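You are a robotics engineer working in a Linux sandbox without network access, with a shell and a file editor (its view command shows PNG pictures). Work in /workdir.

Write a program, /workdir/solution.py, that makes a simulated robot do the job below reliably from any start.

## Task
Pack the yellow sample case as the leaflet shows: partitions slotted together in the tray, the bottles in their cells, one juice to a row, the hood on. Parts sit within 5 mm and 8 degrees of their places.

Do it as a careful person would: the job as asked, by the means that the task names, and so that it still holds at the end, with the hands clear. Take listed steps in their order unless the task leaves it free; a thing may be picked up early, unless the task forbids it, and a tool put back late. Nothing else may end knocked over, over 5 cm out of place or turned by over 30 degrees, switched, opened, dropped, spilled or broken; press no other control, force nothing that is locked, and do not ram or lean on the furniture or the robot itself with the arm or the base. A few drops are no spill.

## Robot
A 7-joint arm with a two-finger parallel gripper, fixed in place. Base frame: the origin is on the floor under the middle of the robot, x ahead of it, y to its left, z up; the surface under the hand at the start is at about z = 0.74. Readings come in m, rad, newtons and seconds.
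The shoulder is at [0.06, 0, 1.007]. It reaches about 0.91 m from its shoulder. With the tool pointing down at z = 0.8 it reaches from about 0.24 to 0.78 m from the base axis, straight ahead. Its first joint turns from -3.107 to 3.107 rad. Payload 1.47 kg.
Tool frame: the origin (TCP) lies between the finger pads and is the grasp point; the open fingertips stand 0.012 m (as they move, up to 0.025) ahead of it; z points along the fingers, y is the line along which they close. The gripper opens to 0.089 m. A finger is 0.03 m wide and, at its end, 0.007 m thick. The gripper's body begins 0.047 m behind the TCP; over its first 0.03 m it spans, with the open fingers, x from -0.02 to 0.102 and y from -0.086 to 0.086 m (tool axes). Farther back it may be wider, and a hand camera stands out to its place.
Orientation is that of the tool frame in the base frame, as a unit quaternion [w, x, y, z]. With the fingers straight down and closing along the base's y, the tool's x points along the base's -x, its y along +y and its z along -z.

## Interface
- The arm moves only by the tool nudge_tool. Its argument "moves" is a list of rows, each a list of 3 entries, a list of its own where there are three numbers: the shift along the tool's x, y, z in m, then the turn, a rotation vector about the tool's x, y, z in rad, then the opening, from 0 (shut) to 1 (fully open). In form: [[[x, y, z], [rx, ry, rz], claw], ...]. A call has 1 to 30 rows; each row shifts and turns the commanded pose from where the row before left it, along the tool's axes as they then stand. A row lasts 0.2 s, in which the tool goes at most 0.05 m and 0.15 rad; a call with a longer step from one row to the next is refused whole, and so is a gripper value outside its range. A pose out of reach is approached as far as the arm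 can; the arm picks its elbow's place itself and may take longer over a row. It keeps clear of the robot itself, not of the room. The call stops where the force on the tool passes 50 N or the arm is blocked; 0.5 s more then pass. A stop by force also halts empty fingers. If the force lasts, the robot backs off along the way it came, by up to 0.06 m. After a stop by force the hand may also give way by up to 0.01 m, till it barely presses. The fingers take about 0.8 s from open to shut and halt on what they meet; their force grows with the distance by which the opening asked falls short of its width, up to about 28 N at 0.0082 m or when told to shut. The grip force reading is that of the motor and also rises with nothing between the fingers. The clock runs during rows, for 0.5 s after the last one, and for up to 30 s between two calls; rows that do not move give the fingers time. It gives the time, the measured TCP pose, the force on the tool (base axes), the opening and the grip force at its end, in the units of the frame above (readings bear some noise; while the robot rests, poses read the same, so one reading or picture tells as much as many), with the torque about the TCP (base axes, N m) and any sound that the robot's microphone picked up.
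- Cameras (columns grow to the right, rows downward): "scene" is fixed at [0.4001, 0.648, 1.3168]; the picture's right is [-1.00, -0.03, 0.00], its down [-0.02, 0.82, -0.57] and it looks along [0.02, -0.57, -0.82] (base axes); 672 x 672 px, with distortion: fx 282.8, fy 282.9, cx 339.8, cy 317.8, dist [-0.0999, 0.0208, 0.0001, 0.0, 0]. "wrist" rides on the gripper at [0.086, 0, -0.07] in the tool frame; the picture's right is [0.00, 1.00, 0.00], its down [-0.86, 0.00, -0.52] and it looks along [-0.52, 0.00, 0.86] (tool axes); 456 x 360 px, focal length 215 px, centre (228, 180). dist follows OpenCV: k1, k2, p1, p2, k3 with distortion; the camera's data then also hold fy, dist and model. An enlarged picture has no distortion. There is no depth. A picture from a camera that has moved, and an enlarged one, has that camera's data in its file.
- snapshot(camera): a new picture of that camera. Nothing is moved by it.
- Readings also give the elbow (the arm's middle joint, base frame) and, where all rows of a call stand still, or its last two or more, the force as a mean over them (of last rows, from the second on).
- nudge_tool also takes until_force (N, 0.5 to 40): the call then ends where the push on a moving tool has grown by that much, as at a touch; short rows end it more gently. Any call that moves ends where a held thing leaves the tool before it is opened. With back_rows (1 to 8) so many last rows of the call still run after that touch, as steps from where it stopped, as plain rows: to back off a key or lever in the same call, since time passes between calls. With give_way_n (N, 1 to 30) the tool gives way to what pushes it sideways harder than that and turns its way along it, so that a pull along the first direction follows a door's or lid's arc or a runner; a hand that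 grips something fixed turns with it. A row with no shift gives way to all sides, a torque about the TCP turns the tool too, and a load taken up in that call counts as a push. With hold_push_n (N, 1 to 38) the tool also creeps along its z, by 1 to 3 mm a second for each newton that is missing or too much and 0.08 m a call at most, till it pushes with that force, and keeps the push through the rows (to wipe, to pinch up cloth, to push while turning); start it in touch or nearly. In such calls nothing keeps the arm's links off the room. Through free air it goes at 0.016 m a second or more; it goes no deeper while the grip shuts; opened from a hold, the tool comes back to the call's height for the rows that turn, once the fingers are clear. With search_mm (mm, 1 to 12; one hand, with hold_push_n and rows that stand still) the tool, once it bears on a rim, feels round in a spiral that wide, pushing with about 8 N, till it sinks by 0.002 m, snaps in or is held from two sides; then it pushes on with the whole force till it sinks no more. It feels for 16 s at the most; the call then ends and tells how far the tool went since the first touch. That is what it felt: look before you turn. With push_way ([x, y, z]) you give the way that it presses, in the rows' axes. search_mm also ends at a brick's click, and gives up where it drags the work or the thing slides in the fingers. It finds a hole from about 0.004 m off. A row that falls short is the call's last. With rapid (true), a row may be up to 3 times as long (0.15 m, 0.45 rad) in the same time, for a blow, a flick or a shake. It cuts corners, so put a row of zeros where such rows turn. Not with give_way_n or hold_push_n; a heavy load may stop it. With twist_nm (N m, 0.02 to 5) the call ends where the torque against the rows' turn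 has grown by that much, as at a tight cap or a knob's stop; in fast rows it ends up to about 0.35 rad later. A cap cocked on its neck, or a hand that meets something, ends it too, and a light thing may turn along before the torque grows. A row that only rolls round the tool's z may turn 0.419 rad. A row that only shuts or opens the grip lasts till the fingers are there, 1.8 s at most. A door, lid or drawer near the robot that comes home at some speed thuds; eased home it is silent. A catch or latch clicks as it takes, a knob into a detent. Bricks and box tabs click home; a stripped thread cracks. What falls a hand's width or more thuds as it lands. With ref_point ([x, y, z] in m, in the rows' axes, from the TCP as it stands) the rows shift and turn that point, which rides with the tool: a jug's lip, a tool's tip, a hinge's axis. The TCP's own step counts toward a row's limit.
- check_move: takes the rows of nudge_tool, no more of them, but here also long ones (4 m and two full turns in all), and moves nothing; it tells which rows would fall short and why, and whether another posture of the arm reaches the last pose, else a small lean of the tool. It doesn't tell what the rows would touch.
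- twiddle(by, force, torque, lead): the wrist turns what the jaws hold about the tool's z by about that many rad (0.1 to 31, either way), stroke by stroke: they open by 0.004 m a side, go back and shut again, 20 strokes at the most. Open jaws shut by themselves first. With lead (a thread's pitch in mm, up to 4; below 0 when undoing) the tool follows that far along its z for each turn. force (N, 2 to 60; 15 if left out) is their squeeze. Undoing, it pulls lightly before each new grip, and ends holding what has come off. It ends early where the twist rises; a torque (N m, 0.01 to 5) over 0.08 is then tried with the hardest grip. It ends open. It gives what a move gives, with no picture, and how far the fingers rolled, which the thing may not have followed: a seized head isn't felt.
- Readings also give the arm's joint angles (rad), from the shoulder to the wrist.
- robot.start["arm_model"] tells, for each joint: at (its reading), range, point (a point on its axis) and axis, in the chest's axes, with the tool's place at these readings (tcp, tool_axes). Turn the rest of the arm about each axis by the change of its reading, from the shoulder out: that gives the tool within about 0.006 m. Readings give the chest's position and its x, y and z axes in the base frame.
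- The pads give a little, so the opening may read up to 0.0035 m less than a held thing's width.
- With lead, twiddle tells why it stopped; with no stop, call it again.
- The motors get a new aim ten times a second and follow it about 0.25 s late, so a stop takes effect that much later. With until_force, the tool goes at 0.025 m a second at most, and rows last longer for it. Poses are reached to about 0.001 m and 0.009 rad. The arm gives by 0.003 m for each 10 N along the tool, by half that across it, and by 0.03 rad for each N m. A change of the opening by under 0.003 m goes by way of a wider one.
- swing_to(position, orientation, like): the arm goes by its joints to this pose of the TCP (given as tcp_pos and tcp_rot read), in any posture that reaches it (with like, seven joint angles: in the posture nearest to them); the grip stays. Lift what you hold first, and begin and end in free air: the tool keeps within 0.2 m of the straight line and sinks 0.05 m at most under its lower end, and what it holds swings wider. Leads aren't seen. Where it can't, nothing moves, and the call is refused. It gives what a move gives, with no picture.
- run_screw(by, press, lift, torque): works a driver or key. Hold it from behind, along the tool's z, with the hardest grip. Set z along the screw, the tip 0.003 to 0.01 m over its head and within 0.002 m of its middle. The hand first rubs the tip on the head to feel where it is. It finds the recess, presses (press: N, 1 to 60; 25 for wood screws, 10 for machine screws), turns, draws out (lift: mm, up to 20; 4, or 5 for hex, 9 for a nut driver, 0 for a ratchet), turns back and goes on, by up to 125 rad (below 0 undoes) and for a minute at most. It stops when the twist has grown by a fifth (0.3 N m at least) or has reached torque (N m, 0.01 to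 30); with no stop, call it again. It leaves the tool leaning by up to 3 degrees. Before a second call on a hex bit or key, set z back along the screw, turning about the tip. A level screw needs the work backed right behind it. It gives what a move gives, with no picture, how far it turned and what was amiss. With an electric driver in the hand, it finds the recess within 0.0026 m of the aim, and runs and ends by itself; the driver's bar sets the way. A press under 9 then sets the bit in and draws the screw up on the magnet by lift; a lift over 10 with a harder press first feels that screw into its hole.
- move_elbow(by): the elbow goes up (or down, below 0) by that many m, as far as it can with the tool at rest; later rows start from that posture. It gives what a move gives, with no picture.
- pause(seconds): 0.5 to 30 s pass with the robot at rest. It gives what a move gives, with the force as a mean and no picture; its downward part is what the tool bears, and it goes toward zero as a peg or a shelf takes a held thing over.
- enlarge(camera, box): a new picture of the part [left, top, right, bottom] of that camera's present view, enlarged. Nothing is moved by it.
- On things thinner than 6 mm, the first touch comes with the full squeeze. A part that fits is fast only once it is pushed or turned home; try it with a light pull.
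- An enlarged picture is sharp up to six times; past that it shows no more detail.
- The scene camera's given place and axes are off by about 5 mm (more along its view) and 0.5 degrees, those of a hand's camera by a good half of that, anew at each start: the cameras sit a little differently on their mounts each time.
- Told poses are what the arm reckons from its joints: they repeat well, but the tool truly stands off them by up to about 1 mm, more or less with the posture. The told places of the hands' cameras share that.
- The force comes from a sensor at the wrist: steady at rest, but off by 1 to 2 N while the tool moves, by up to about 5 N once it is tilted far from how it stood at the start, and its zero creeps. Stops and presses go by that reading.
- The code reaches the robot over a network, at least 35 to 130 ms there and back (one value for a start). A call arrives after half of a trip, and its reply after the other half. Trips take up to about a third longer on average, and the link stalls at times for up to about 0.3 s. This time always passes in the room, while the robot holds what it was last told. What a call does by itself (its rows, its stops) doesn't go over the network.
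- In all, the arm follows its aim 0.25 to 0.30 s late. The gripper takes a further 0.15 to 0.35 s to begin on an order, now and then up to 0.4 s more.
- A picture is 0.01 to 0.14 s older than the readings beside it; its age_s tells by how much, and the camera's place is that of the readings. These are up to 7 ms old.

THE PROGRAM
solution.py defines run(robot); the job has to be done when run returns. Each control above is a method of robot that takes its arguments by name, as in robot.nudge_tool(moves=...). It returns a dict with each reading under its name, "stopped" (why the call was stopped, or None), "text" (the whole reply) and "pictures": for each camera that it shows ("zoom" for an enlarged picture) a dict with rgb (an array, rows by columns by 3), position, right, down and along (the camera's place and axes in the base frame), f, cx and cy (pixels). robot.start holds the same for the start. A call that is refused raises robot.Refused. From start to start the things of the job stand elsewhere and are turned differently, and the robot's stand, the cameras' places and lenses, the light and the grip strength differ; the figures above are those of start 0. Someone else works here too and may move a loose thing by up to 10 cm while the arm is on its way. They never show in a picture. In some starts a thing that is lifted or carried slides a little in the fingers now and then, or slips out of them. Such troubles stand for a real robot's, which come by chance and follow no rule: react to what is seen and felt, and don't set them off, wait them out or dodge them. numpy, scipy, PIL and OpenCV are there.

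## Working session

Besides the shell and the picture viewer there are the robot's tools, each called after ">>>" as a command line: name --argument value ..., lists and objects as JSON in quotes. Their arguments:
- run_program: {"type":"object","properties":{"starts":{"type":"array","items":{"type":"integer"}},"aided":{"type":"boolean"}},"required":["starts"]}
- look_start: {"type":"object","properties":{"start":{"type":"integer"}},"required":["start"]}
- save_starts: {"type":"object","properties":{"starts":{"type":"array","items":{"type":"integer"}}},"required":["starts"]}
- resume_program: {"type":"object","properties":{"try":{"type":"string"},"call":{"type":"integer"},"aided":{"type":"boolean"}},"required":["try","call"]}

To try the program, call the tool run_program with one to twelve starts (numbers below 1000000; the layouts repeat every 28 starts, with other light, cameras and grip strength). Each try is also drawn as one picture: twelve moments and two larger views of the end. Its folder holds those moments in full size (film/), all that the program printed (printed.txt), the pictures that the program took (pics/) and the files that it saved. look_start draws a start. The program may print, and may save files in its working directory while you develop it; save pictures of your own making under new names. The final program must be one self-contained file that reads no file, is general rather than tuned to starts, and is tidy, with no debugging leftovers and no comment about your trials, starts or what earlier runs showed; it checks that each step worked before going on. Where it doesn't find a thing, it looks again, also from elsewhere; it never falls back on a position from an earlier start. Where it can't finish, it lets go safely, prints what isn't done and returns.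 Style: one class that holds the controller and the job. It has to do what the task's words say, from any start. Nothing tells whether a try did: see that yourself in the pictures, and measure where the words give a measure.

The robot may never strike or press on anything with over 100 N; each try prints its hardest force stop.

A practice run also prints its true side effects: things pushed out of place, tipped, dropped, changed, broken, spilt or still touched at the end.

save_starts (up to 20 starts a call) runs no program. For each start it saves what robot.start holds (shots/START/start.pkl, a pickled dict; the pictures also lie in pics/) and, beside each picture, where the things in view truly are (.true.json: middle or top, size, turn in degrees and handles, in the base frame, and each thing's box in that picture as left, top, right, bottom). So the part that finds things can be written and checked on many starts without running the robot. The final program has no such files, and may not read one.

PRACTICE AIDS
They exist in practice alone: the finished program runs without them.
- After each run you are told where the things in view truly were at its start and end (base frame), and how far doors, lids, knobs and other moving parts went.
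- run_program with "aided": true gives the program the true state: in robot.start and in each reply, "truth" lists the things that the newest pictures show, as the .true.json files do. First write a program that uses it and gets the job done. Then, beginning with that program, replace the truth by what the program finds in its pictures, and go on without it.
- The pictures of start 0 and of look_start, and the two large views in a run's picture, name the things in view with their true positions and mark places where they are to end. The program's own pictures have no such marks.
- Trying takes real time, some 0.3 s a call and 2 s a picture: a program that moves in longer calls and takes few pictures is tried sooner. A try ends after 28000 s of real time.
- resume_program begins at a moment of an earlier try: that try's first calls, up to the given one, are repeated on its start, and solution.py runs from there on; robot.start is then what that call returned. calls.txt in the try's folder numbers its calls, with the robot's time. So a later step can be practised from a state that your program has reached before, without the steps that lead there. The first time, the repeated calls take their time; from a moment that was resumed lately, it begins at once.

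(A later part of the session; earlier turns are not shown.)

```bash
cd /workdir && cat src/b_helpers.py src/c_arm.py
```

```text
def ray_hits(solids, eye, points, shrink=0.0):
    """Whether the stretch from the eye to each point passes through one of the solids."""
    hit = np.zeros(len(points), bool)
    for body in solids:
        outside = body.planes[:, :3] @ eye + body.planes[:, 3] + shrink
        rate = (points - eye) @ body.planes[:, :3].T + 1e-12
        at = -outside / rate
        hit |= np.where(rate < 0, at, 0).max(1, initial=0) < np.where(rate > 0, at, 1).min(1, initial=1)
    return hit


def gap_to(solids, points):
    """How far the nearest of the points is from the solids, at least; below 0 inside."""
    return min((points @ s.planes[:, :3].T + s.planes[:, 3]).max(1).min() for s in solids)


def outline(model, eye):
    """The model's edges, with the lines along which its round flanks turn away from the eye."""
    edges = [model.edges]
    for z0, r0, z1, r1 in model.flanks:
        cosine = (r0 + (r1 - r0) * (eye[2] - z0) / (z1 - z0)) / max(norm(eye[:2]), 1e-6)
        if abs(cosine) < 0.95:
            for a in np.arctan2(eye[1], eye[0]) + np.arccos(cosine) * np.array([1, -1]):
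                edges.append([[(r * np.cos(a), r * np.sin(a), z) for z, r in ((z0, r0), (z1, r1))]])
    return np.concatenate(edges)


def pixels(view, points):
    """Where points in the camera's frame show in the picture."""
    return view.f * points[..., :2] / np.maximum(points[..., 2:], 1e-3) + view.centre


def sample(image, at):
    at = np.ascontiguousarray(at, np.float32)
    return cv2.remap(image, at, None, cv2.INTER_LINEAR, borderMode=cv2.BORDER_CONSTANT)


def shadow(view, model, T, margin=1):
    """The pixels that a model covers at a pose."""
    mask = np.zeros(view.rgb.shape[:2], np.uint8)
    for body in model.solids:
        corners = pixels(view, apply(inv(view.camera) @ T, body.corners))
        cv2.fillConvexPoly(mask, cv2.convexHull(np.clip(corners, -2e4, 2e4).round().astype(np.int32)), 1)
    return cv2.dilate(mask, np.ones((2 * margin + 1,) * 2)) > 0


def colour_classes(rgb):
    """How surely each pixel of a white-balanced picture is of each colour of the job, from 0 to 1."""
    hue, sat, value = cv2.split(cv2.cvtColor(rgb / 255, cv2.COLOR_RGB2HSV))

    def over(x, edge, width):
        return np.clip((x - edge) / width + 0.5, 0, 1)

    lit = over(value, 0.09, 0.06)
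    warm = over(hue, 8, 6) * over(-hue, -37, 3)
    return {'yellow': lit * over(hue, 36.5, 3) * over(-hue, -62, 6) * over(sat, 0.42, 0.1),
            'green': lit * over(hue, 68, 10) * over(-hue, -150, 10) * over(sat, 0.28, 0.1),
            'orange': lit * warm * np.maximum(over(-hue, -26.5, 3) * over(sat, 0.45, 0.1), over(sat, 0.76, 0.1)),
            'brown': lit * warm * over(hue, 25.5, 3) * over(sat, 0.31, 0.08) * over(-sat, -0.82, 0.1)}


def climb(score, guesses, spread, random, brood, rounds=4):
    """Random search: keep the best guesses and try ever closer round them. Gives the best and its score."""
    for _ in range(rounds):
        best = guesses[np.argsort(-score(guesses))[:30]]
        spread = spread * 0.45
        guesses = np.vstack([best, best[random.integers(len(best), size=brood)]
                             + spread * random.normal(size=(brood, len(spread)))])
    scores = score(guesses)
    return guesses[scores.argmax()], scores.max()


def freedom(x=0.0, y=0.0, z=0.0, rx=0.0, ry=0.0, rz=0.0):
    """How uncertain a pose is along and about its axes; given in mm and degrees."""
    return np.r_[np.array([x, y, z]) * MM, np.array([rx, ry, rz]) * DEG]


def hand(place, yaw, lean=0.0):
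    """A downward tool pose with the camera on the side `yaw`; the fingers point out that way by `lean`."""
    return pose(place, (0, 0, yaw)) @ pose(turn=(np.pi, 0, 0)) @ pose(turn=(0, lean, 0))


def hold(pad, lean, width, depth=12, cost=0.0):
    """A way to grip: the tool's pose in the part's frame, with the pads bearing at `pad`; given in mm and degrees."""
    return Rec(T=hand(np.array(pad) * MM, 0, lean * DEG) @ pose((0, 0, -depth * MM)), width=width * MM, cost=cost)


def edge_hold(x, side):
    """A lying partition between the very fingertips, by its top and bottom edge."""
    T = pose((x * MM, 0, 40 * MM), (side * np.pi / 2, 0, 0)) @ pose((0, 0, -fingertips(0.088)))
    return Rec(T=T, width=80 * MM, cost=abs(x) / 200)


def press(place, turn, rolled):
    """The tool's pose with its fingertips on top of a lying part; given in mm and degrees."""
    return pose(np.array(place) * MM, np.array(turn) * DEG) @ pose((0, 0, -fingertips(PRESSING)), (0, 0, rolled * DEG))


@contextmanager
def supposed(part, T):
    """Plan as if a part were at another pose."""
    before, part.T = part.T, T
    try:
        yield
    finally:
        part.T = before


def upright(T):
    return pose(T[:3, 3], (0, 0, heading(T)))


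def bearing(place):
    return np.arctan2(place[1] - SHOULDER[1], place[0] - SHOULDER[0])


def stretch(T):
    """How far upper arm and forearm have to span for a tool pose; they can span 0.649."""
    wrist = T[:3, 3] - 0.247 * T[:3, 2] - SHOULDER
    along = wrist @ T[:3, 2]
    return np.hypot(norm(wrist - along * T[:3, 2]) - 0.076, along)


def polar(T):
    """A tool pose as radius, bearing, height, slant to the left and inward, and roll: 0 with the camera outside."""
    turn = bearing(T[:3, 3])
    R = pose(turn=(0, 0, -turn)) @ T @ pose(turn=(np.pi, 0, 0))
    slant = np.cross(UP, R[:3, 2]) / np.sinc(tilt(R) / np.pi)
    return np.r_[norm(T[:2, 3] - SHOULDER[:2]), turn, T[2, 3], slant[:2], heading(pose(turn=-slant) @ R)]


def from_polar(radius, turn, height, left=0.0, inward=0.0, rolled=0.0):
    return (pose(SHOULDER * [1, 1, 0], (0, 0, turn)) @ pose((radius, 0, height), (left, inward, 0))
            @ hand((0, 0, 0), rolled))


def roll(T):
    return polar(T)[5]


def between(A, B, step):
    """Poses on the straight way from A to B, close enough to each other for one row."""
    shift, turn = B[:3, 3] - A[:3, 3], turn_of(B @ inv(A))
    count = int(max(norm(shift) / step, norm(turn) / min(0.12, 6 * step + 0.03)) + 0.999) or 1
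    return [pose(A[:3, 3] + t * shift, t * turn) @ pose(-A[:3, 3]) @ A for t in np.arange(1, count + 1) / count]


class CasePacker:
    """Controller and job. A step that goes wrong raises RuntimeError; the job then looks afresh and goes on."""

    MOUNT = pose((0.0862, 0, -0.0704), (0, -31.1 * DEG, 0)) @ pose(turn=(0, 0, np.pi / 2))  # camera on the tool
    PAD = 12 * MM  # from the tool's origin to where the pads bear
    CARRY = 1.01  # tool height at which a held part passes over everything of the job
    ARC = (-0.4, 1.6)  # the bearings from the shoulder between which the table is searched
    SQUEEZE = 1.2 * MM  # by how much the fingers shut past the edges of a lying partition
    SKIM = 1.8 * MM  # how far the fingertips back off from the table before that
    PATIENCE = 14  # how many steps may go wrong before the job is given up
    SPAN = 0.641  # the most that the arm is asked to stretch
    FAST, GENTLE, CREEP = 0.035, 0.012, 0.0015  # way per row: in free air, among things, into a fit

    def __init__(self, robot):
        self.robot = robot
        self.random = np.random.default_rng(0)
        self.mount = self.MOUNT.copy()
        self.gain = np.ones(3, np.float32)
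        self.table_tone = None
        self.table = np.eye(4)  # on its front edge, with x across the table
        self.leaflet = Rec(shape=LEAFLET, T=None)
        self.overview = []
        self.mishaps = 0  # in a row
        self.claw = 1.0
        self.held = self.grip = self.grip_width = None
        self.take_readings(robot.start)

        def part(name, model, tint, **more):
            return Rec(**{'name': name, 'shape': model, 'tint': tint, 'colour': tint, 'marks': model.skin, 'T': None,
                          'measured': False, 'packed': False, 'racked': False, 'rests': [], 'makeshifts': [],
                          'edge_holds': [], 'presses': [], **more})

        def card(name, model, slot, pads, seat, gates):
            end = model.skin[:, 0].max() / MM - 14
            rim = [(x * end, 0, z) for x, z in product((-1, 0, 1), (14, 40, 66)) if (x, z) != (0, 40)]
            return part(name, model, 'brown', racked=True, slot=pose((0, slot * MM, 6 * MM)), seat=seat, gates=gates,
                        holds=[hold((x, 0, 64), lean, 3, cost=abs(x - pads[0]) / 100)
                               for x in pads for lean in range(-16, 17, 2)],
                        makeshifts=[hold(pad, lean, 3) for pad in rim for lean in range(0, 360, 20)],
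                        edge_holds=[edge_hold(x, side) for x in np.linspace(-end, end, 5) for side in (1, -1)],
                        presses=[press((x * end, 1.5, 40), (90, 0, 0), rolled)
                                 for x in (0, -0.6, 0.6) for rolled in range(0, 360, 90)],
                        free=freedom(4, 0.6, 4, 0.3, 3, 0.3))

        def bottle(name, colour, x, y):
            return part(name, BOTTLE, 'any', colour=colour, marks=LABEL_AND_CAP, rests=[np.eye(4), LYING],
                        seat=pose((x * MM, y * MM, 3 * MM)), gates=(0.080, 0.047),
                        holds=[hold((0, 0, 103), lean, 28) for lean in range(-15, 46, 3)],
                        makeshifts=[hold((0, 0, z), lean, 42, 16, abs(z - 56) / 150)
                                    for z in (25, 56) for lean in range(-180, 180, 15)],
                        presses=[press((17, 0, z), (0, -90, 0), rolled) for z in (45, 20, 58) for rolled in (0, 180)],
                        free=freedom(3, 0.7, 4, 1.5, 3))

        # tint: the colour along its edges; colour: the one by which it is searched, which shows at its marks;
        # rests: how it may be on the table; seat: its pose in the tray; gates: heights over the seat at which its
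        # foot passes a rim; holds: grips with which it can go in; makeshifts, edge_holds: other grips;
        # presses: where to drag it by when it lies; free: how it can slide in the fingers.
        self.tray = part('tray', TRAY, 'yellow')
        self.holder = part('holder', HOLDER, 'brown', home=None)
        self.cards = [card('long partition', LONG, 48, (4, -18, 45), pose((0, 0, 3 * MM)), (0.047,))] + [
            card(f'short partition {n}', SHORT, slot, (-24, 24), pose((x * MM, 0, 3 * MM), (0, 0, np.pi / 2)),
                 (0.080, 0.047)) for n, slot, x in ((1, 0, 23.5), (2, -48, -23.5))]
        self.bottles = [bottle(f'{juice} bottle {n}', colour, 47.6 * (n - 2), y) for juice, colour, y
                        in (('orange', 'orange', 24.25), ('apple', 'green', -24.25)) for n in (1, 2, 3)]
        self.hood = part('hood', HOOD, 'yellow', rests=[np.eye(4)], seat=pose((0, 0, 18.5 * MM)),
                         gates=(0.065, 0.0315), holds=[hold((0, 0, 118), lean, 6) for lean in range(-16, 17, 2)],
                         free=freedom(3, 0.6, 4, 0.5, 3, 0.5))
        self.steps = self.cards + self.bottles + [self.hood]

    def known(self):
        """The things whose places are known; what is held or packed goes with the hand or the tray."""
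        for part in self.steps:
            if part.packed and self.tray.T is not None:
                part.T = self.tray.T @ part.seat
        return [p for p in [self.tray, self.holder] + self.steps if p.T is not None]

    # ---------------------------------------------------------------- moving

    def take_readings(self, reply):
        w, x, y, z = reply['tcp_rot']
        self.tool = pose(reply['tcp_pos'], Rotation.from_quat([x, y, z, w]).as_rotvec())
        self.width = max(reply['grip_width'], 0.0)
        self.force = np.array(reply['ft_force'])
        if self.held:
            self.held.T = self.tool @ self.grip

    def rows(self, path):
        steps = [inv(A) @ B for A, B in zip([self.tool] + path, path)]
        return [[D[:3, 3].round(6).tolist(), turn_of(D).round(6).tolist(), self.claw] for D in steps]

    def send(self, path, **limits):
        """One call to the arm. Tells whether it ran to its end."""
        reply = self.robot.nudge_tool(moves=self.rows(path), **limits)
        self.take_readings(reply)
        if self.held and (self.width < 0.5 * self.grip_width or 'left the tool' in (reply['stopped'] or '')):
            part, self.held = self.held, None
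            part.T = None
            self.set_opening(self.width + 0.02)
            raise RuntimeError(f'the {part.name} slipped out of the fingers')
        return not reply['stopped']

    def follow(self, path, **limits):
        """Take the tool through the poses. Tells whether it got through without being stopped."""
        path = [P for A, B in zip([self.tool] + path, path) for P in between(A, B, 0.04)]
        for first in range(0, len(path), 30):
            chunk = path[first:first + 30]
            if not self.send(chunk, **limits):
                return False
            miss = inv(self.tool) @ chunk[-1]
            if norm(miss[:3, 3]) > 8 * MM or norm(turn_of(miss)) > 0.03:
                raise RuntimeError('the arm fell short of a pose')
        return True

    def in_reach(self, T):
        """The pose, slanted outward about the held part's foot if the arm can't reach it as it is."""
        pivot = (T @ self.grip if self.held else T)[:3, 3]
        nudge = pose(pivot, 0.004 * unit(np.cross(pivot - SHOULDER, UP))) @ pose(-pivot)
        for _ in range(250):
            if stretch(T) <= self.SPAN:
                break
            T = nudge @ T
        return T

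    def feel(self, T, step, force):
        """Go straight toward a pose until the push grows by that force. Tells whether the tool got there."""
        return self.follow([self.in_reach(P) for P in between(self.tool, T, step)], until_force=force)

    def line(self, T, step=FAST):
        if not self.follow([self.in_reach(P) for P in between(self.tool, T, step)]):
            raise RuntimeError('the arm met something on its way')

    def rise(self):
        """Get up over everything; empty fingers first draw back from what they were round."""
        if not self.held and self.tool[2, 3] < TABLE + 0.16:
            self.line(self.tool @ pose((0, 0, -0.05)), self.GENTLE)
        if self.tool[2, 3] < self.CARRY - 0.01:
            self.line(raised(self.tool, self.CARRY - self.tool[2, 3]), self.GENTLE if self.held else self.FAST)

    def route(self, T):
        """The way round the robot to over a pose; it draws in to pass before the leaflet."""
        start, end = polar(self.tool), polar(T)
        corners = np.array([start, start, end, end])
        corners[1:, 2] = np.maximum(corners[1:, 2], self.CARRY)
        if abs(end[1] - start[1]) > 0.2:
            corners[1:3, 0] = np.minimum(corners[1:3, 0], 0.58)
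        path = []
        for a, b in zip(corners, corners[1:]):
            d = b - a
            count = int(max(norm(d[:3] * [1, a[0], 1]) / self.FAST, (abs(d[5] + d[1]) + norm(d[3:5])) / 0.11) + 0.99)
            path += [self.in_reach(from_polar(*(a + d * (k + 1) / count))) for k in range(count)]
        return path

    def travel(self, T):
        self.rise()
        if not self.follow(self.route(T)):
            raise RuntimeError('the arm met something on its way')

    def joints_allow(self, T):
        """Whether the joints and the robot's own body let the tool get to a pose; in doubt only if it is slanted."""
        if slant(T) < 25 * DEG:
            return True
        path = self.route(T @ pose((0, 0, -0.06)))[::-4][::-1] + [T @ pose((0, 0, -0.06)), T]
        return 'every row is in reach' in self.robot.check_move(moves=self.rows(path))

    def straighten_arm(self):
        """Bring the arm into its plain posture, high up and with the elbow on top."""
        self.rise()
        radius, turn, _, *angles = polar(self.tool)
        with suppress(RuntimeError):
            self.line(from_polar(min(radius, 0.45), turn, 1.12, *angles))
        T = from_polar(0.42, turn, 1.13)
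        x, y, z, w = Rotation.from_matrix(T[:3, :3]).as_quat().tolist()
        with suppress(self.robot.Refused):
            self.take_readings(self.robot.swing_to(position=T[:3, 3].tolist(), orientation=[w, x, y, z],
                                                   like=[turn, -0.2, 0, 1.8, 0, 1.55, 0]))

    def go(self, T):
        """Get to a pose: straight if it is near, else over the top of everything."""
        D = inv(self.tool) @ T
        if norm(T[:2, 3] - self.tool[:2, 3]) > 0.07 or norm(turn_of(D)) > 0.3:
            self.travel(T)
        self.line(T)

    def rest(self):
        """Let the arm settle. Gives the upward force on the tool."""
        self.send([self.tool] * 2)
        return self.force[2]

    def set_opening(self, width):
        self.claw = float(np.clip(width / 0.089, 0, 1))
        self.send([self.tool])

    def grasp(self, part, grip, width):
        """Shut the fingers on a part that will then sit at `grip` in the tool's frame."""
        edgewise = width > 0.05  # card buckles unless it is held lightly
        self.set_opening(width - self.SQUEEZE if edgewise else 0)
        self.rest()
        if not 0.5 * width < self.width < width + 3 * MM:
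            self.set_opening(self.width + 0.025)
            raise RuntimeError(f'the fingers missed the {part.name}')
        self.held, self.grip, self.grip_width = part, grip, width
        part.T = self.tool @ grip

    def release(self, play=0.010):
        self.held = None
        self.set_opening(self.width + play)
```

```bash
cd /workdir && cat src/d_eyes.py
```

```text
    # ---------------------------------------------------------------- seeing

    def snap(self, points=None):
        """A picture from the hand's camera, enlarged round the points if some are given."""
        if points is None:
            return self.view_of(self.robot.snapshot(camera='wrist')['pictures']['wrist'])
        lens = self.robot.start['pictures']['wrist']
        size = np.array(lens['rgb'].shape[1::-1], float)
        at = pixels(Rec(f=lens['f'], centre=[lens['cx'], lens['cy']]), apply(inv(self.tool @ self.mount), points))
        low, high = at.min(0).clip(0, size), at.max(0).clip(0, size)
        half = size / 2 * np.clip(((high - low + 36) / size).max(), 1 / 5, 1)
        middle = ((low + high) / 2).clip(half, size - half)
        window = np.r_[middle - half, middle + half].round().tolist()
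        return self.view_of(self.robot.enlarge(camera='wrist', box=window)['pictures']['zoom'])

    def view_of(self, picture):
        """A picture with the tool's pose and what is needed to measure in it."""
        view = Rec(rgb=picture['rgb'].astype(np.float32), f=picture['f'], tool=self.tool.copy(),
                   centre=np.array([picture['cx'], picture['cy']]) - 0.5, hand=hand_shape(self.width))
        view.camera = view.tool @ self.mount
        view.in_sight = ~shadow(view, view.hand, view.tool)
        if self.held:
            view.in_sight &= ~shadow(view, self.held.shape, self.held.T, margin=20)
        self.develop(view)
        return view

    def develop(self, view):
        balanced = cv2.GaussianBlur(view.rgb * self.gain, (0, 0), 0.7)
        view.classes = colour_classes(balanced)
        view.classes['any'] = sum(view.classes.values()).clip(0, 1)
        view.unclaimed = {tint: image.copy() for tint, image in view.classes.items()}
        red, green, blue = cv2.split(balanced)
        view.tones = cv2.merge([(red + green + blue) / 3, red - green, 0.7 * (green - blue)])

    def balance(self, views):
        """Take the colour cast from the grey table, the darker part of all that has little colour."""
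        rgb = np.vstack([view.rgb[view.in_sight] for view in views])
        rough = rgb / np.median(rgb / (rgb.mean(1, keepdims=True) + 1), axis=0)
        grey = rgb[rough.min(1) > 0.7 * rough.max(1)]
        grey = np.median(grey[grey.sum(1) <= np.percentile(grey.sum(1), 40)], axis=0)
        self.gain = (grey.mean() / grey).astype(np.float32)
        self.table_tone = grey.mean()
        for view in views:
            self.develop(view)

    def edge_points(self, part, view):
        """Points on the part's edges that the camera can see, in the part's frame; with the edge's direction
        and a weight by which long edges don't drown the short ones."""
        to_camera = inv(view.camera) @ part.T
        eye = inv(to_camera)[:3, 3]
        edges = outline(part.shape, eye)
        along = edges[:, 1] - edges[:, 0]
        seen_length = norm(np.diff(pixels(view, apply(to_camera, edges)), axis=1)[:, 0], axis=1)
        counts = np.where(seen_length > 2, np.clip(seen_length / 6, 1, 150), 0).astype(int)
        which = np.repeat(np.arange(len(edges)), counts)
        share = np.concatenate([(np.arange(n) + 1) / (n + 1) for n in counts])
        points = edges[which, 0] + along[which] * share[:, None]
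        at = pixels(view, apply(to_camera, points))
        keep = ((at > 4) & (at < np.array(view.rgb.shape[1::-1]) - 5)).all(1)
        for aside in (-4 * MM, 4 * MM):  # an edge that is only just in sight may as well be hidden
            keep[keep] = ~ray_hits(part.shape.solids, eye + aside * to_camera[0, :3], points[keep], shrink=0.4 * MM)
        for model, T in [(view.hand, view.tool)] + [(p.shape, p.T) for p in self.known() if p is not part]:
            into = inv(T) @ part.T
            keep[keep] = ~ray_hits(model.solids, apply(into, eye), apply(into, points[keep]))
        which = which[keep]
        return points[keep], unit(along[which]), np.minimum(2, (np.bincount(which)[which] / 5) ** -0.7)

    def edge_profiles(self, part, view, frame, spread, reach):
        """For each edge point: how much 101 places across it look like that edge, the step between them,
        how far the point moves across with each freedom of the part and of the camera, and its weight."""
        points, along, weight = self.edge_points(part, view)
        if not len(points):
            return np.zeros((0, 101)), np.zeros(0), np.zeros((0, 12)), np.zeros(0)
        to_camera, to_frame = inv(view.camera) @ part.T, inv(frame) @ view.camera
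        X = apply(to_camera, points)
        across = np.cross(X, along @ to_camera[:3, :3].T)
        across /= norm(across[:, :2], axis=1, keepdims=True)
        normal = across @ to_frame[:3, :3].T
        moves = np.hstack([normal, np.cross(apply(to_frame, X), normal), -across, -np.cross(X, across)]) * spread

        pixel = X[:, 2] / view.f
        step = np.maximum(np.maximum(reach * norm(moves, axis=1), 2 * MM) / 50, 0.4 * pixel)
        offsets = np.arange(-55, 56) * (step / pixel)[:, None]
        at = pixels(view, X)[:, None] + offsets[..., None] * across[:, None, :2]
        within = sample(np.ones(view.rgb.shape[:2], np.float32), at) > 0.99
        contrast = 5 * norm(gaussian_filter1d(sample(view.tones, at), 2, axis=1, order=1), axis=2)
        contrast = contrast[:, 5:-5] * (within[:, :-10] & within[:, 10:])

        # The part's own colour has to lie on the side where the model has its body.
        colour = sample(view.classes[part.tint], at)
        for side, own in ((-1, colour[:, :-10]), (1, colour[:, 10:])):
            beside = X + side * np.maximum(5 * step, 0.4 * MM)[:, None] * across * [1, 1, 0]
            body = ray_hits(part.shape.solids, inv(to_camera)[:3, 3], apply(inv(to_camera), 5 * beside))
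            doubt = np.where(body[:, None], 0.75 * (1 - own), 0.4 * own)
            contrast *= (1 - doubt) / (1 + body[:, None] * doubt ** 3 * contrast / 12)
        return contrast, step, moves, weight

    def fit(self, part, views, free, frame=None, mount_free=freedom()):
        """Move the part's model onto its edges in the views, within its freedom about `frame` (its own by
        default), and the camera's mount within its own. Gives the share of the edges that were found."""
        frame = part.T.copy() if frame is None else frame
        T0, mount0 = part.T.copy(), self.mount.copy()
        spread = np.r_[free, mount_free]
        x, support = np.zeros(12), 0.0
        for reach, near in ((3.2, None), (1.0, None), (0, 0.7 * MM), (0, 0.45 * MM), (0, 0.35 * MM)):
            contrast, step, moves, weight = (np.concatenate(a) for a in zip(
                *(self.edge_profiles(part, view, frame, spread, reach) for view in views)))
            if len(step) < 12:
                return 0.0
            if near is None:
                x = self.search_edges(contrast, moves / step[:, None], weight, x, (spread > 0) * reach / 3)
            else:
                x, support = self.snap_to_edges(contrast, step, moves, weight, x, np.maximum(near, 4 * step))
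            d = x * spread
            part.T = frame @ pose(d[:3], d[3:6]) @ inv(frame) @ T0
            self.mount = mount0 @ pose(d[6:9], d[9:])
            for view in views:
                view.camera = view.tool @ self.mount
        return support

    def fit_in_hand(self, part, views):
        """Measure how the held part sits in the fingers, in which it may have slid down."""
        fits, before = [], part.T
        for free in (part.free, freedom(3, 1.5, 3, 5, 6, 1)):
            for slid in (0, 0.007, 0.014, 0.021):
                part.T = raised(before, -slid)
                fits.append((self.fit(part, views, free, self.tool @ pose((0, 0, self.PAD))) - 2 * slid, part.T))
            support, part.T = max(fits, key=lambda fit: fit[0])
            if support > 0.6:
                break
        return support

    def search_edges(self, contrast, moves, weight, x, spread):
        rows = self.random.permutation(len(moves))[:600]
        merit = np.pad(contrast[rows] / (contrast[rows] + 15), ((0, 0), (1, 1))) * weight[rows, None]

        def score(guesses):
            at = np.clip(51.5 + (guesses - x) @ moves[rows].T, 0, 102).astype(int)
            return merit[np.arange(len(rows)), at].sum(1) - 0.3 * (guesses ** 2).sum(1)

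        guesses = x + 1.2 * spread * self.random.normal(size=(4000, 12)) * self.random.uniform(0.2, 1.2, (4000, 1))
        return climb(score, np.vstack([x, guesses]), spread, self.random, 1500)[0]

    @staticmethod
    def snap_to_edges(contrast, step, moves, weight, x, near):
        """Robust least squares on the nearest clear edge of each profile."""
        peaks = (contrast[:, 1:-1] > contrast[:, :-2]) & (contrast[:, 1:-1] >= contrast[:, 2:])
        merit = peaks * contrast[:, 1:-1] * np.exp(-0.5 * (np.arange(-49, 50) * (step / near)[:, None]) ** 2)
        rows, best = np.arange(len(step)), merit.argmax(1) + 1
        before, peak, after = (contrast[rows, best + k] for k in (-1, 0, 1))
        found = (best - 50 + 0.5 * (before - after) / np.minimum(before - 2 * peak + after, -1e-6)) * step
        trust = peak ** 2 / (peak ** 2 + 12 ** 2) * (merit.max(1) > 0.5)
        d = np.zeros(12)
        for _ in range(8):
            pull = weight * trust / (0.25 * near ** 2 + 2 * (found - moves @ d) ** 2)
            d = np.linalg.solve(moves.T * pull @ moves + np.eye(12), moves.T @ (pull * found) - x)
        fits = (trust > 0.15) & (abs(found - moves @ d) < np.maximum(near, 0.7 * MM))
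        return x + d, np.average(fits, weights=weight)

    @staticmethod
    def claim(parts, views):
        """Mark the pixels that these parts account for, so that the search for others passes them by."""
        for part, view in product([part for part in parts if part.T is not None], views):
            covered = shadow(view, part.shape, part.T)
            for tint, image in view.unclaimed.items():
                image[covered] *= 0.1 if part.tint in (tint, 'any') else 0.6

    def colour_score(self, points, tint, views, strict=True):
        """A function that rates poses (place and turn, one to a row) by how well the points then show that colour."""
        points = points[self.random.permutation(len(points))[:130]]
        images = []
        for view in views:
            bright = view.tones[..., 0] > 1.6 * self.table_tone
            merit = view.unclaimed[tint] - strict * (1 - view.classes['any']) * np.where(bright, 0.6, 1.5)
            images.append(np.float32(np.dstack([merit * view.in_sight, view.in_sight])))

        def score(guesses):
            turns = Rotation.from_rotvec(guesses[:, 3:]).as_matrix()
            world = np.float32(points @ turns.transpose(0, 2, 1) + guesses[:, None, :3])
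            total = sum(sample(image, pixels(view, cv2.transform(world, inv(view.camera)[:3])))
                        for view, image in zip(views, images))
            sunk = np.maximum(TABLE - world[..., 2].min(1), 0)
            return (total[..., 0] / np.maximum(total[..., 1], 2)).mean(1) - strict * 20 * sunk

        return score

    def table_grid(self, step, nearest, farthest):
        """Points between the table's front edge and the leaflet, and between two distances from the robot."""
        grid = apply(self.table, np.array(list(product(np.arange(0, 0.8, step), np.arange(-0.9, 0.9, step), [0]))))
        if self.leaflet.T is not None:
            x, y, _ = apply(inv(self.leaflet.T), grid).T
            grid = grid[(x < 0) | (abs(y) > 0.21)]
        radius, turn = norm(grid[:, :2] - SHOULDER[:2], axis=1), bearing(grid.T)
        return grid[(radius > nearest) & (radius < farthest) & (turn > self.ARC[0] - 0.4) & (turn < self.ARC[1] + 0.4)]

    def seek(self, points, tint, views, last=None):
        """The place and heading on the table at which the points best fall on that colour in all views.
        In doubt, a thing is taken to be where it was last measured."""
        grid = np.pad(self.table_grid(0.012, 0.21, 0.95), ((0, 0), (0, 3)))
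        core = self.random.permutation(points)[:20] * [0.4, 0.4, 1]
        seeds = grid[np.argsort(-self.colour_score(core, tint, views)(grid))[:250]]
        guesses = np.repeat(seeds, 12, axis=0) + self.random.normal(size=(3000, 6)) * freedom(6, 6, rz=230)
        score = self.colour_score(points, tint, views)
        best, merit = climb(score, guesses, freedom(20, 20, rz=35), self.random, 400)
        if last is not None:
            guesses = np.r_[last[:2, 3], TABLE, 0, 0, heading(last)][None]
            near, near_merit = climb(score, guesses, freedom(6, 6, rz=6), self.random, 100)
            if near_merit > merit - 0.15:
                return last if score(guesses) > near_merit - 0.05 else pose(near[:3], near[3:]), max(merit, 0.15)
        return pose(best[:3], best[3:]), merit

    def seek_in_space(self, part, views, place):
        """A pose near a place, turned any way, in which the part best falls on its colour; with its merit."""
        places = place + self.random.normal(size=(6000, 3)) * 0.025
        turns = Rotation.from_quat(self.random.normal(size=(6000, 4))).as_rotvec()
        if part is self.hood:
            turns = self.random.normal(size=(6000, 3)) * [0.15, 0.15, 1.5]
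        inside = self.colour_score(part.marks - part.shape.middle, part.colour, views)
        size = part.shape.skin.max(0) - part.shape.middle + [0.008, 0, 0.008]
        rim = np.array([(x, 0, z) for x, z in product(np.linspace(-1, 1, 13), repeat=2) if 1 in (abs(x), abs(z))])
        outside = self.colour_score(rim * size, part.colour, views, strict=False)

        def score(guesses):
            return inside(guesses) - (outside(guesses) if part.tint == 'brown' else 0)

        best = climb(score, np.hstack([places, turns]), freedom(25, 25, 25, 35, 35, 35), self.random, 1200, 5)[0]
        return pose(best[:3], best[3:]) @ pose(-part.shape.middle), inside(best[None])[0]

    def densest(self, tint, views):
        """The place over the table round which all views show the most of a colour."""
        grid = np.vstack([self.table_grid(0.008, 0.21, 0.9) + height * UP for height in np.arange(0.002, 0.13, 0.012)])
        merit = self.colour_score(np.zeros((1, 3)), tint, views)
        merit = np.concatenate([merit(np.pad(some, ((0, 0), (0, 3)))) for some in np.array_split(grid, 20)])
        best = grid[np.argsort(-merit)[:60]]
        near = norm(best[:, None] - best, axis=2) < 0.05
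        return best[near[near.sum(1).argmax()]].mean(0)

    def ground_at(self, points):
        """In how many pictures of the overview each point lies before something pale, and before the dark table."""
        seen = sum(sample(view.ground, pixels(view, apply(inv(view.camera), points))) for view in self.overview)
        return seen[..., 0], seen[..., 1]

    def on_table(self, points):
        """Whether the table top, and nothing pale, lies beneath all of these points."""
        pale, dark = self.ground_at((points * [1, 1, 0] + TABLE * UP)[None])
        return (pale <= 0.3 * dark + 0.3).all() and apply(inv(self.table), points)[:, 0].min() > 0

    def seek_contrast(self, pale_points, dark_points, guesses, spread):
        """The pose on the table, near one of the guesses (x, y, heading), at which the points look pale and dark."""
        points = np.vstack([pale_points, dark_points])
        signs = np.r_[np.ones(len(pale_points)), -np.ones(len(dark_points))]

        def score(guesses):
            turns = Rotation.from_rotvec(guesses[:, 2:] * UP).as_matrix()
            pale, dark = self.ground_at(points @ turns.transpose(0, 2, 1) + (guesses * [1, 1, 0] + TABLE * UP)[:, None])
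            return (signs * (pale - dark) / np.maximum(pale + dark, 1)).mean(1)

        (x, y, turn), _ = climb(score, np.array(guesses), np.array(spread), self.random, 300, 5)
        return pose((x, y, TABLE), (0, 0, turn))

    def find_table(self):
        """Find the table's front edge, where the pale floor ends and the dark top begins."""
        top = np.array(list(product((0.003, 0.012), np.linspace(-0.6, 0.6, 40), [0])))
        guesses = [(far * np.cos(turn), far * np.sin(turn), turn)
                   for far, turn in product(np.arange(0.15, 0.55, 0.01), np.arange(-1, 1.8, 0.03))]
        self.table = self.seek_contrast(-top, top, guesses, (0.01, 0.01, 0.03))

    def find_leaflet(self):
        """Find the leaflet by its pale border against the table."""

        def border(inset):
            foot = [(0.45 * inset if inset > 0 else inset, y, 0.89 * max(inset, 0)) for y in np.linspace(-0.2, 0.2, 20)]
            return foot + [(0.134 * t, y * (0.21 - inset), 0.265 * t) for t in np.linspace(0.03, 0.6, 8) for y in (1, -1)]

        self.leaflet.T = None
        guesses = [(x, y, bearing((x, y)) + turn) for x, y, _ in self.table_grid(0.03, 0.5, 0.85)
                   for turn in np.arange(-0.6, 0.61, 0.12)]
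        self.leaflet.T = self.seek_contrast(border(0.004) + border(0.025), border(-0.004) + border(-0.025), guesses,
                                            (0.03, 0.03, 0.12))

    # ---------------------------------------------------------------- finding the things

    def sweep(self):
        """Pictures straight down from an arc over the table, never twice from the same places."""
        ends = sorted(self.ARC, key=lambda end: abs(end - bearing(self.tool[:3, 3])))
        views = []
        for turn in np.linspace(*ends, 6) + self.random.uniform(-0.1, 0.1):
            self.travel(from_polar(0.5, turn, 1.15, inward=-0.47))
            self.rest()
            views.append(self.snap())
        return views

    def survey(self):
        """Take an overview of the table and find everything on it."""
        self.straighten_arm()
        if not self.held:
            self.set_opening(0.089)
        self.overview = self.sweep()
        self.balance(self.overview)
        for view in self.overview:
            bare = view.in_sight & (view.classes['any'] < 0.3)
            bright = view.tones[..., 0] > 1.6 * self.table_tone
            view.ground = np.float32(np.dstack([bare & bright, bare & ~bright]))
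        self.find_table()
        self.find_leaflet()
        self.find_things(self.overview)

    def find_things(self, views):
        """The big things come first, so that the small ones are not taken for bits of them."""
        if self.held is not self.hood:
            self.find_loose(self.hood, views)
        self.find_standing(self.tray, TRAY.skin, views)
        cards = [apply(card.slot, card.shape.skin) for card in self.racked()]
        self.find_standing(self.holder, np.vstack([HOLDER.skin] + cards), views)
        self.fill_rack()
        self.claim([p for p in self.known() if p.packed or p.racked], views)
        for part in reversed(self.cards + self.bottles):  # the next bottle to go in is the least plain one
            if not (part.packed or part.racked or part is self.held):
                self.find_loose(part, views)

    def find_standing(self, part, points, views):
        """Find the tray or the holder, and keep track of which end is which."""
        T, merit = self.seek(points, part.colour, views, part.T if part.measured else None)
        if part.T is not None and T[:2, 0] @ part.T[:2, 0] < 0:
            T = T @ pose(turn=(0, 0, np.pi))
        part.T = T if merit > 0.08 else None
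        self.claim([part], views)

    def find_loose(self, part, views):
        """Find a part at rest on the table, or else leaning or lying on other things."""
        finds = []
        for rest in part.rests:
            T, merit = self.seek(apply(rest, part.marks), part.colour, views)
            finds.append((merit, T @ rest))
        if all(merit < (0.75 if part is self.hood else 0.35) for merit, _ in finds):
            T, merit = self.seek_in_space(part, views, self.densest(part.colour, views))
            finds.append((merit - 0.08, T))
        merit, T = max(finds, key=lambda found: found[0])
        part.T = T if merit > 0 else None
        self.claim([part], views)

    def racked(self):
        return [card for card in self.cards if card.racked]

    def fill_rack(self):
        for card in self.racked():
            card.T = None if self.holder.T is None else self.holder.T @ card.slot

    def look_at(self, parts, T, margin=0.0):
        """An enlarged picture of the parts from a tool pose."""
        self.go(T)
        self.rest()
        points = np.vstack([apply(p.T, p.shape.skin) for p in parts])
        return self.snap(np.vstack([points + margin * way for way in np.vstack([np.eye(3), -np.eye(3)])]))

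    def look_round(self, part, stations, margin=0.0):
        """Pictures of a part from stations, each a turn of the hand and a height over the table."""
        middle = apply(part.T, part.shape.middle) * [1, 1, 0] + TABLE * UP
        return [self.look_at([part], hand(middle + height * UP, bearing(middle) + turn) @ pose((-0.02, 0, 0)), margin)
                for turn, height in stations]

    def fit_on_table(self, part, views, doubt):
        """Refine where a thing stands, given in mm how far off it may be. Tells whether it is there."""
        before = part.T
        if self.fit(part, views, freedom(doubt, doubt, rz=0.5 * doubt * (part.shape is not BOTTLE))) > 0.55:
            part.measured = True
            return True
        part.T = before
        return False

    def confirm(self, part, views, doubt):
        if not self.fit_on_table(part, views, doubt):
            part.measured = False
            raise RuntimeError(f'the {part.name} is not where it was')

    def calibrate(self):
        """Find how the camera sits on the hand from pictures of the tray from all round."""
        if self.tray.T is None:
            raise RuntimeError('the tray was not found')
        views = self.look_round(self.tray, ((-1.4, 0.20), (0, 0.28), (0, 0.17), (1.4, 0.20)))
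        for doubt in (6, 2):
            self.fit(self.tray, views, freedom(doubt, doubt, rz=doubt / 2), mount_free=freedom(3, 3, 3, 0.3, 0.3, 0.3))
        if min(self.fit(self.tray, [view], freedom(0.4, 0.4)) for view in views) < 0.6:
            self.mount = self.MOUNT.copy()
            raise RuntimeError('the pictures of the tray disagree')
        for view in self.overview:
            view.camera = view.tool @ self.mount

    @staticmethod
    def stands(part):
        return tilt(part.T) < 3 * DEG and abs(part.T[2, 3] - TABLE) < 2 * MM

    def locate(self, part):
        """Look closely at a loose part, from where the hand will take it."""
        if part.T is None or self.tray.T is None:
            raise RuntimeError(f'the {part.name} or the tray was not found')
        if part.racked or (part.tint != 'brown' and self.stands(part)):
            grip = self.best_grip(part)
            yaw = min(self.turns_of(part, part.T), key=lambda T: abs(roll(hand(T[:3, 3], heading(T)))))
            over = raised(grip.tool, 0.075) if grip else hand(part.T[:3, 3] + 0.18 * UP, heading(yaw))
            if part.racked:
                return self.locate_in_rack(part, over)
            if self.fit_on_table(part, [self.look_at([part], over)], 7):
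                return
        self.locate_stray(part)

    def locate_in_rack(self, card, over):
        things = [self.holder] + self.racked()
        views = [self.look_at(things, over @ pose((0, side, 0))) for side in (-0.028, 0.028)]
        self.confirm(self.holder, views, 6)
        if self.holder.home is None:
            self.holder.home = self.holder.T
        self.fill_rack()
        for other in sorted(self.racked(), key=lambda c: c is card):
            support = self.fit(other, views, freedom(6, 0.8, 0.3, 2.5, 0.2, 0.7))
        if support < 0.55:
            card.racked = False
            raise RuntimeError(f'the {card.name} is not in its slot')

    def locate_stray(self, part):
        """Find a part that may lie or lean in any way, and the things round it."""
        views = self.look_round(part, ((-1.6, 0.22), (0, 0.22), (1.6, 0.22)), margin=0.05)
        guess, part.T = part.T, None
        for other in self.known():
            if not other.racked and not other.packed and self.stands(other):
                self.fit_on_table(other, views, 4)
        self.fill_rack()
        self.claim(self.known(), views)
        middle, fits = part.shape.middle, []
        starts = [guess] + [self.seek_in_space(part, views, apply(guess, middle))[0] for _ in range(3)]
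        flips = {'any': (0, np.pi), 'brown': np.arange(4) * np.pi / 2, 'yellow': (0,)}[part.tint]
        starts = [T @ pose(middle, (0, flip, 0)) @ pose(-middle) for T in starts for flip in flips]
        for part.T in starts + [self.tray.T @ part.seat]:
            for doubt in (4, 1.5):
                free = freedom(doubt, doubt, doubt, doubt, doubt, doubt * (part.shape is not BOTTLE))
                support = self.fit(part, views, free, part.T @ pose(middle))
            fits.append((support + 0.02 * part.T[2, 2], part.T))
        support, part.T = max(fits, key=lambda fit: fit[0])
        if support < 0.5:
            part.T = guess
            raise RuntimeError(f'the {part.name} is not where it seemed to be')
```

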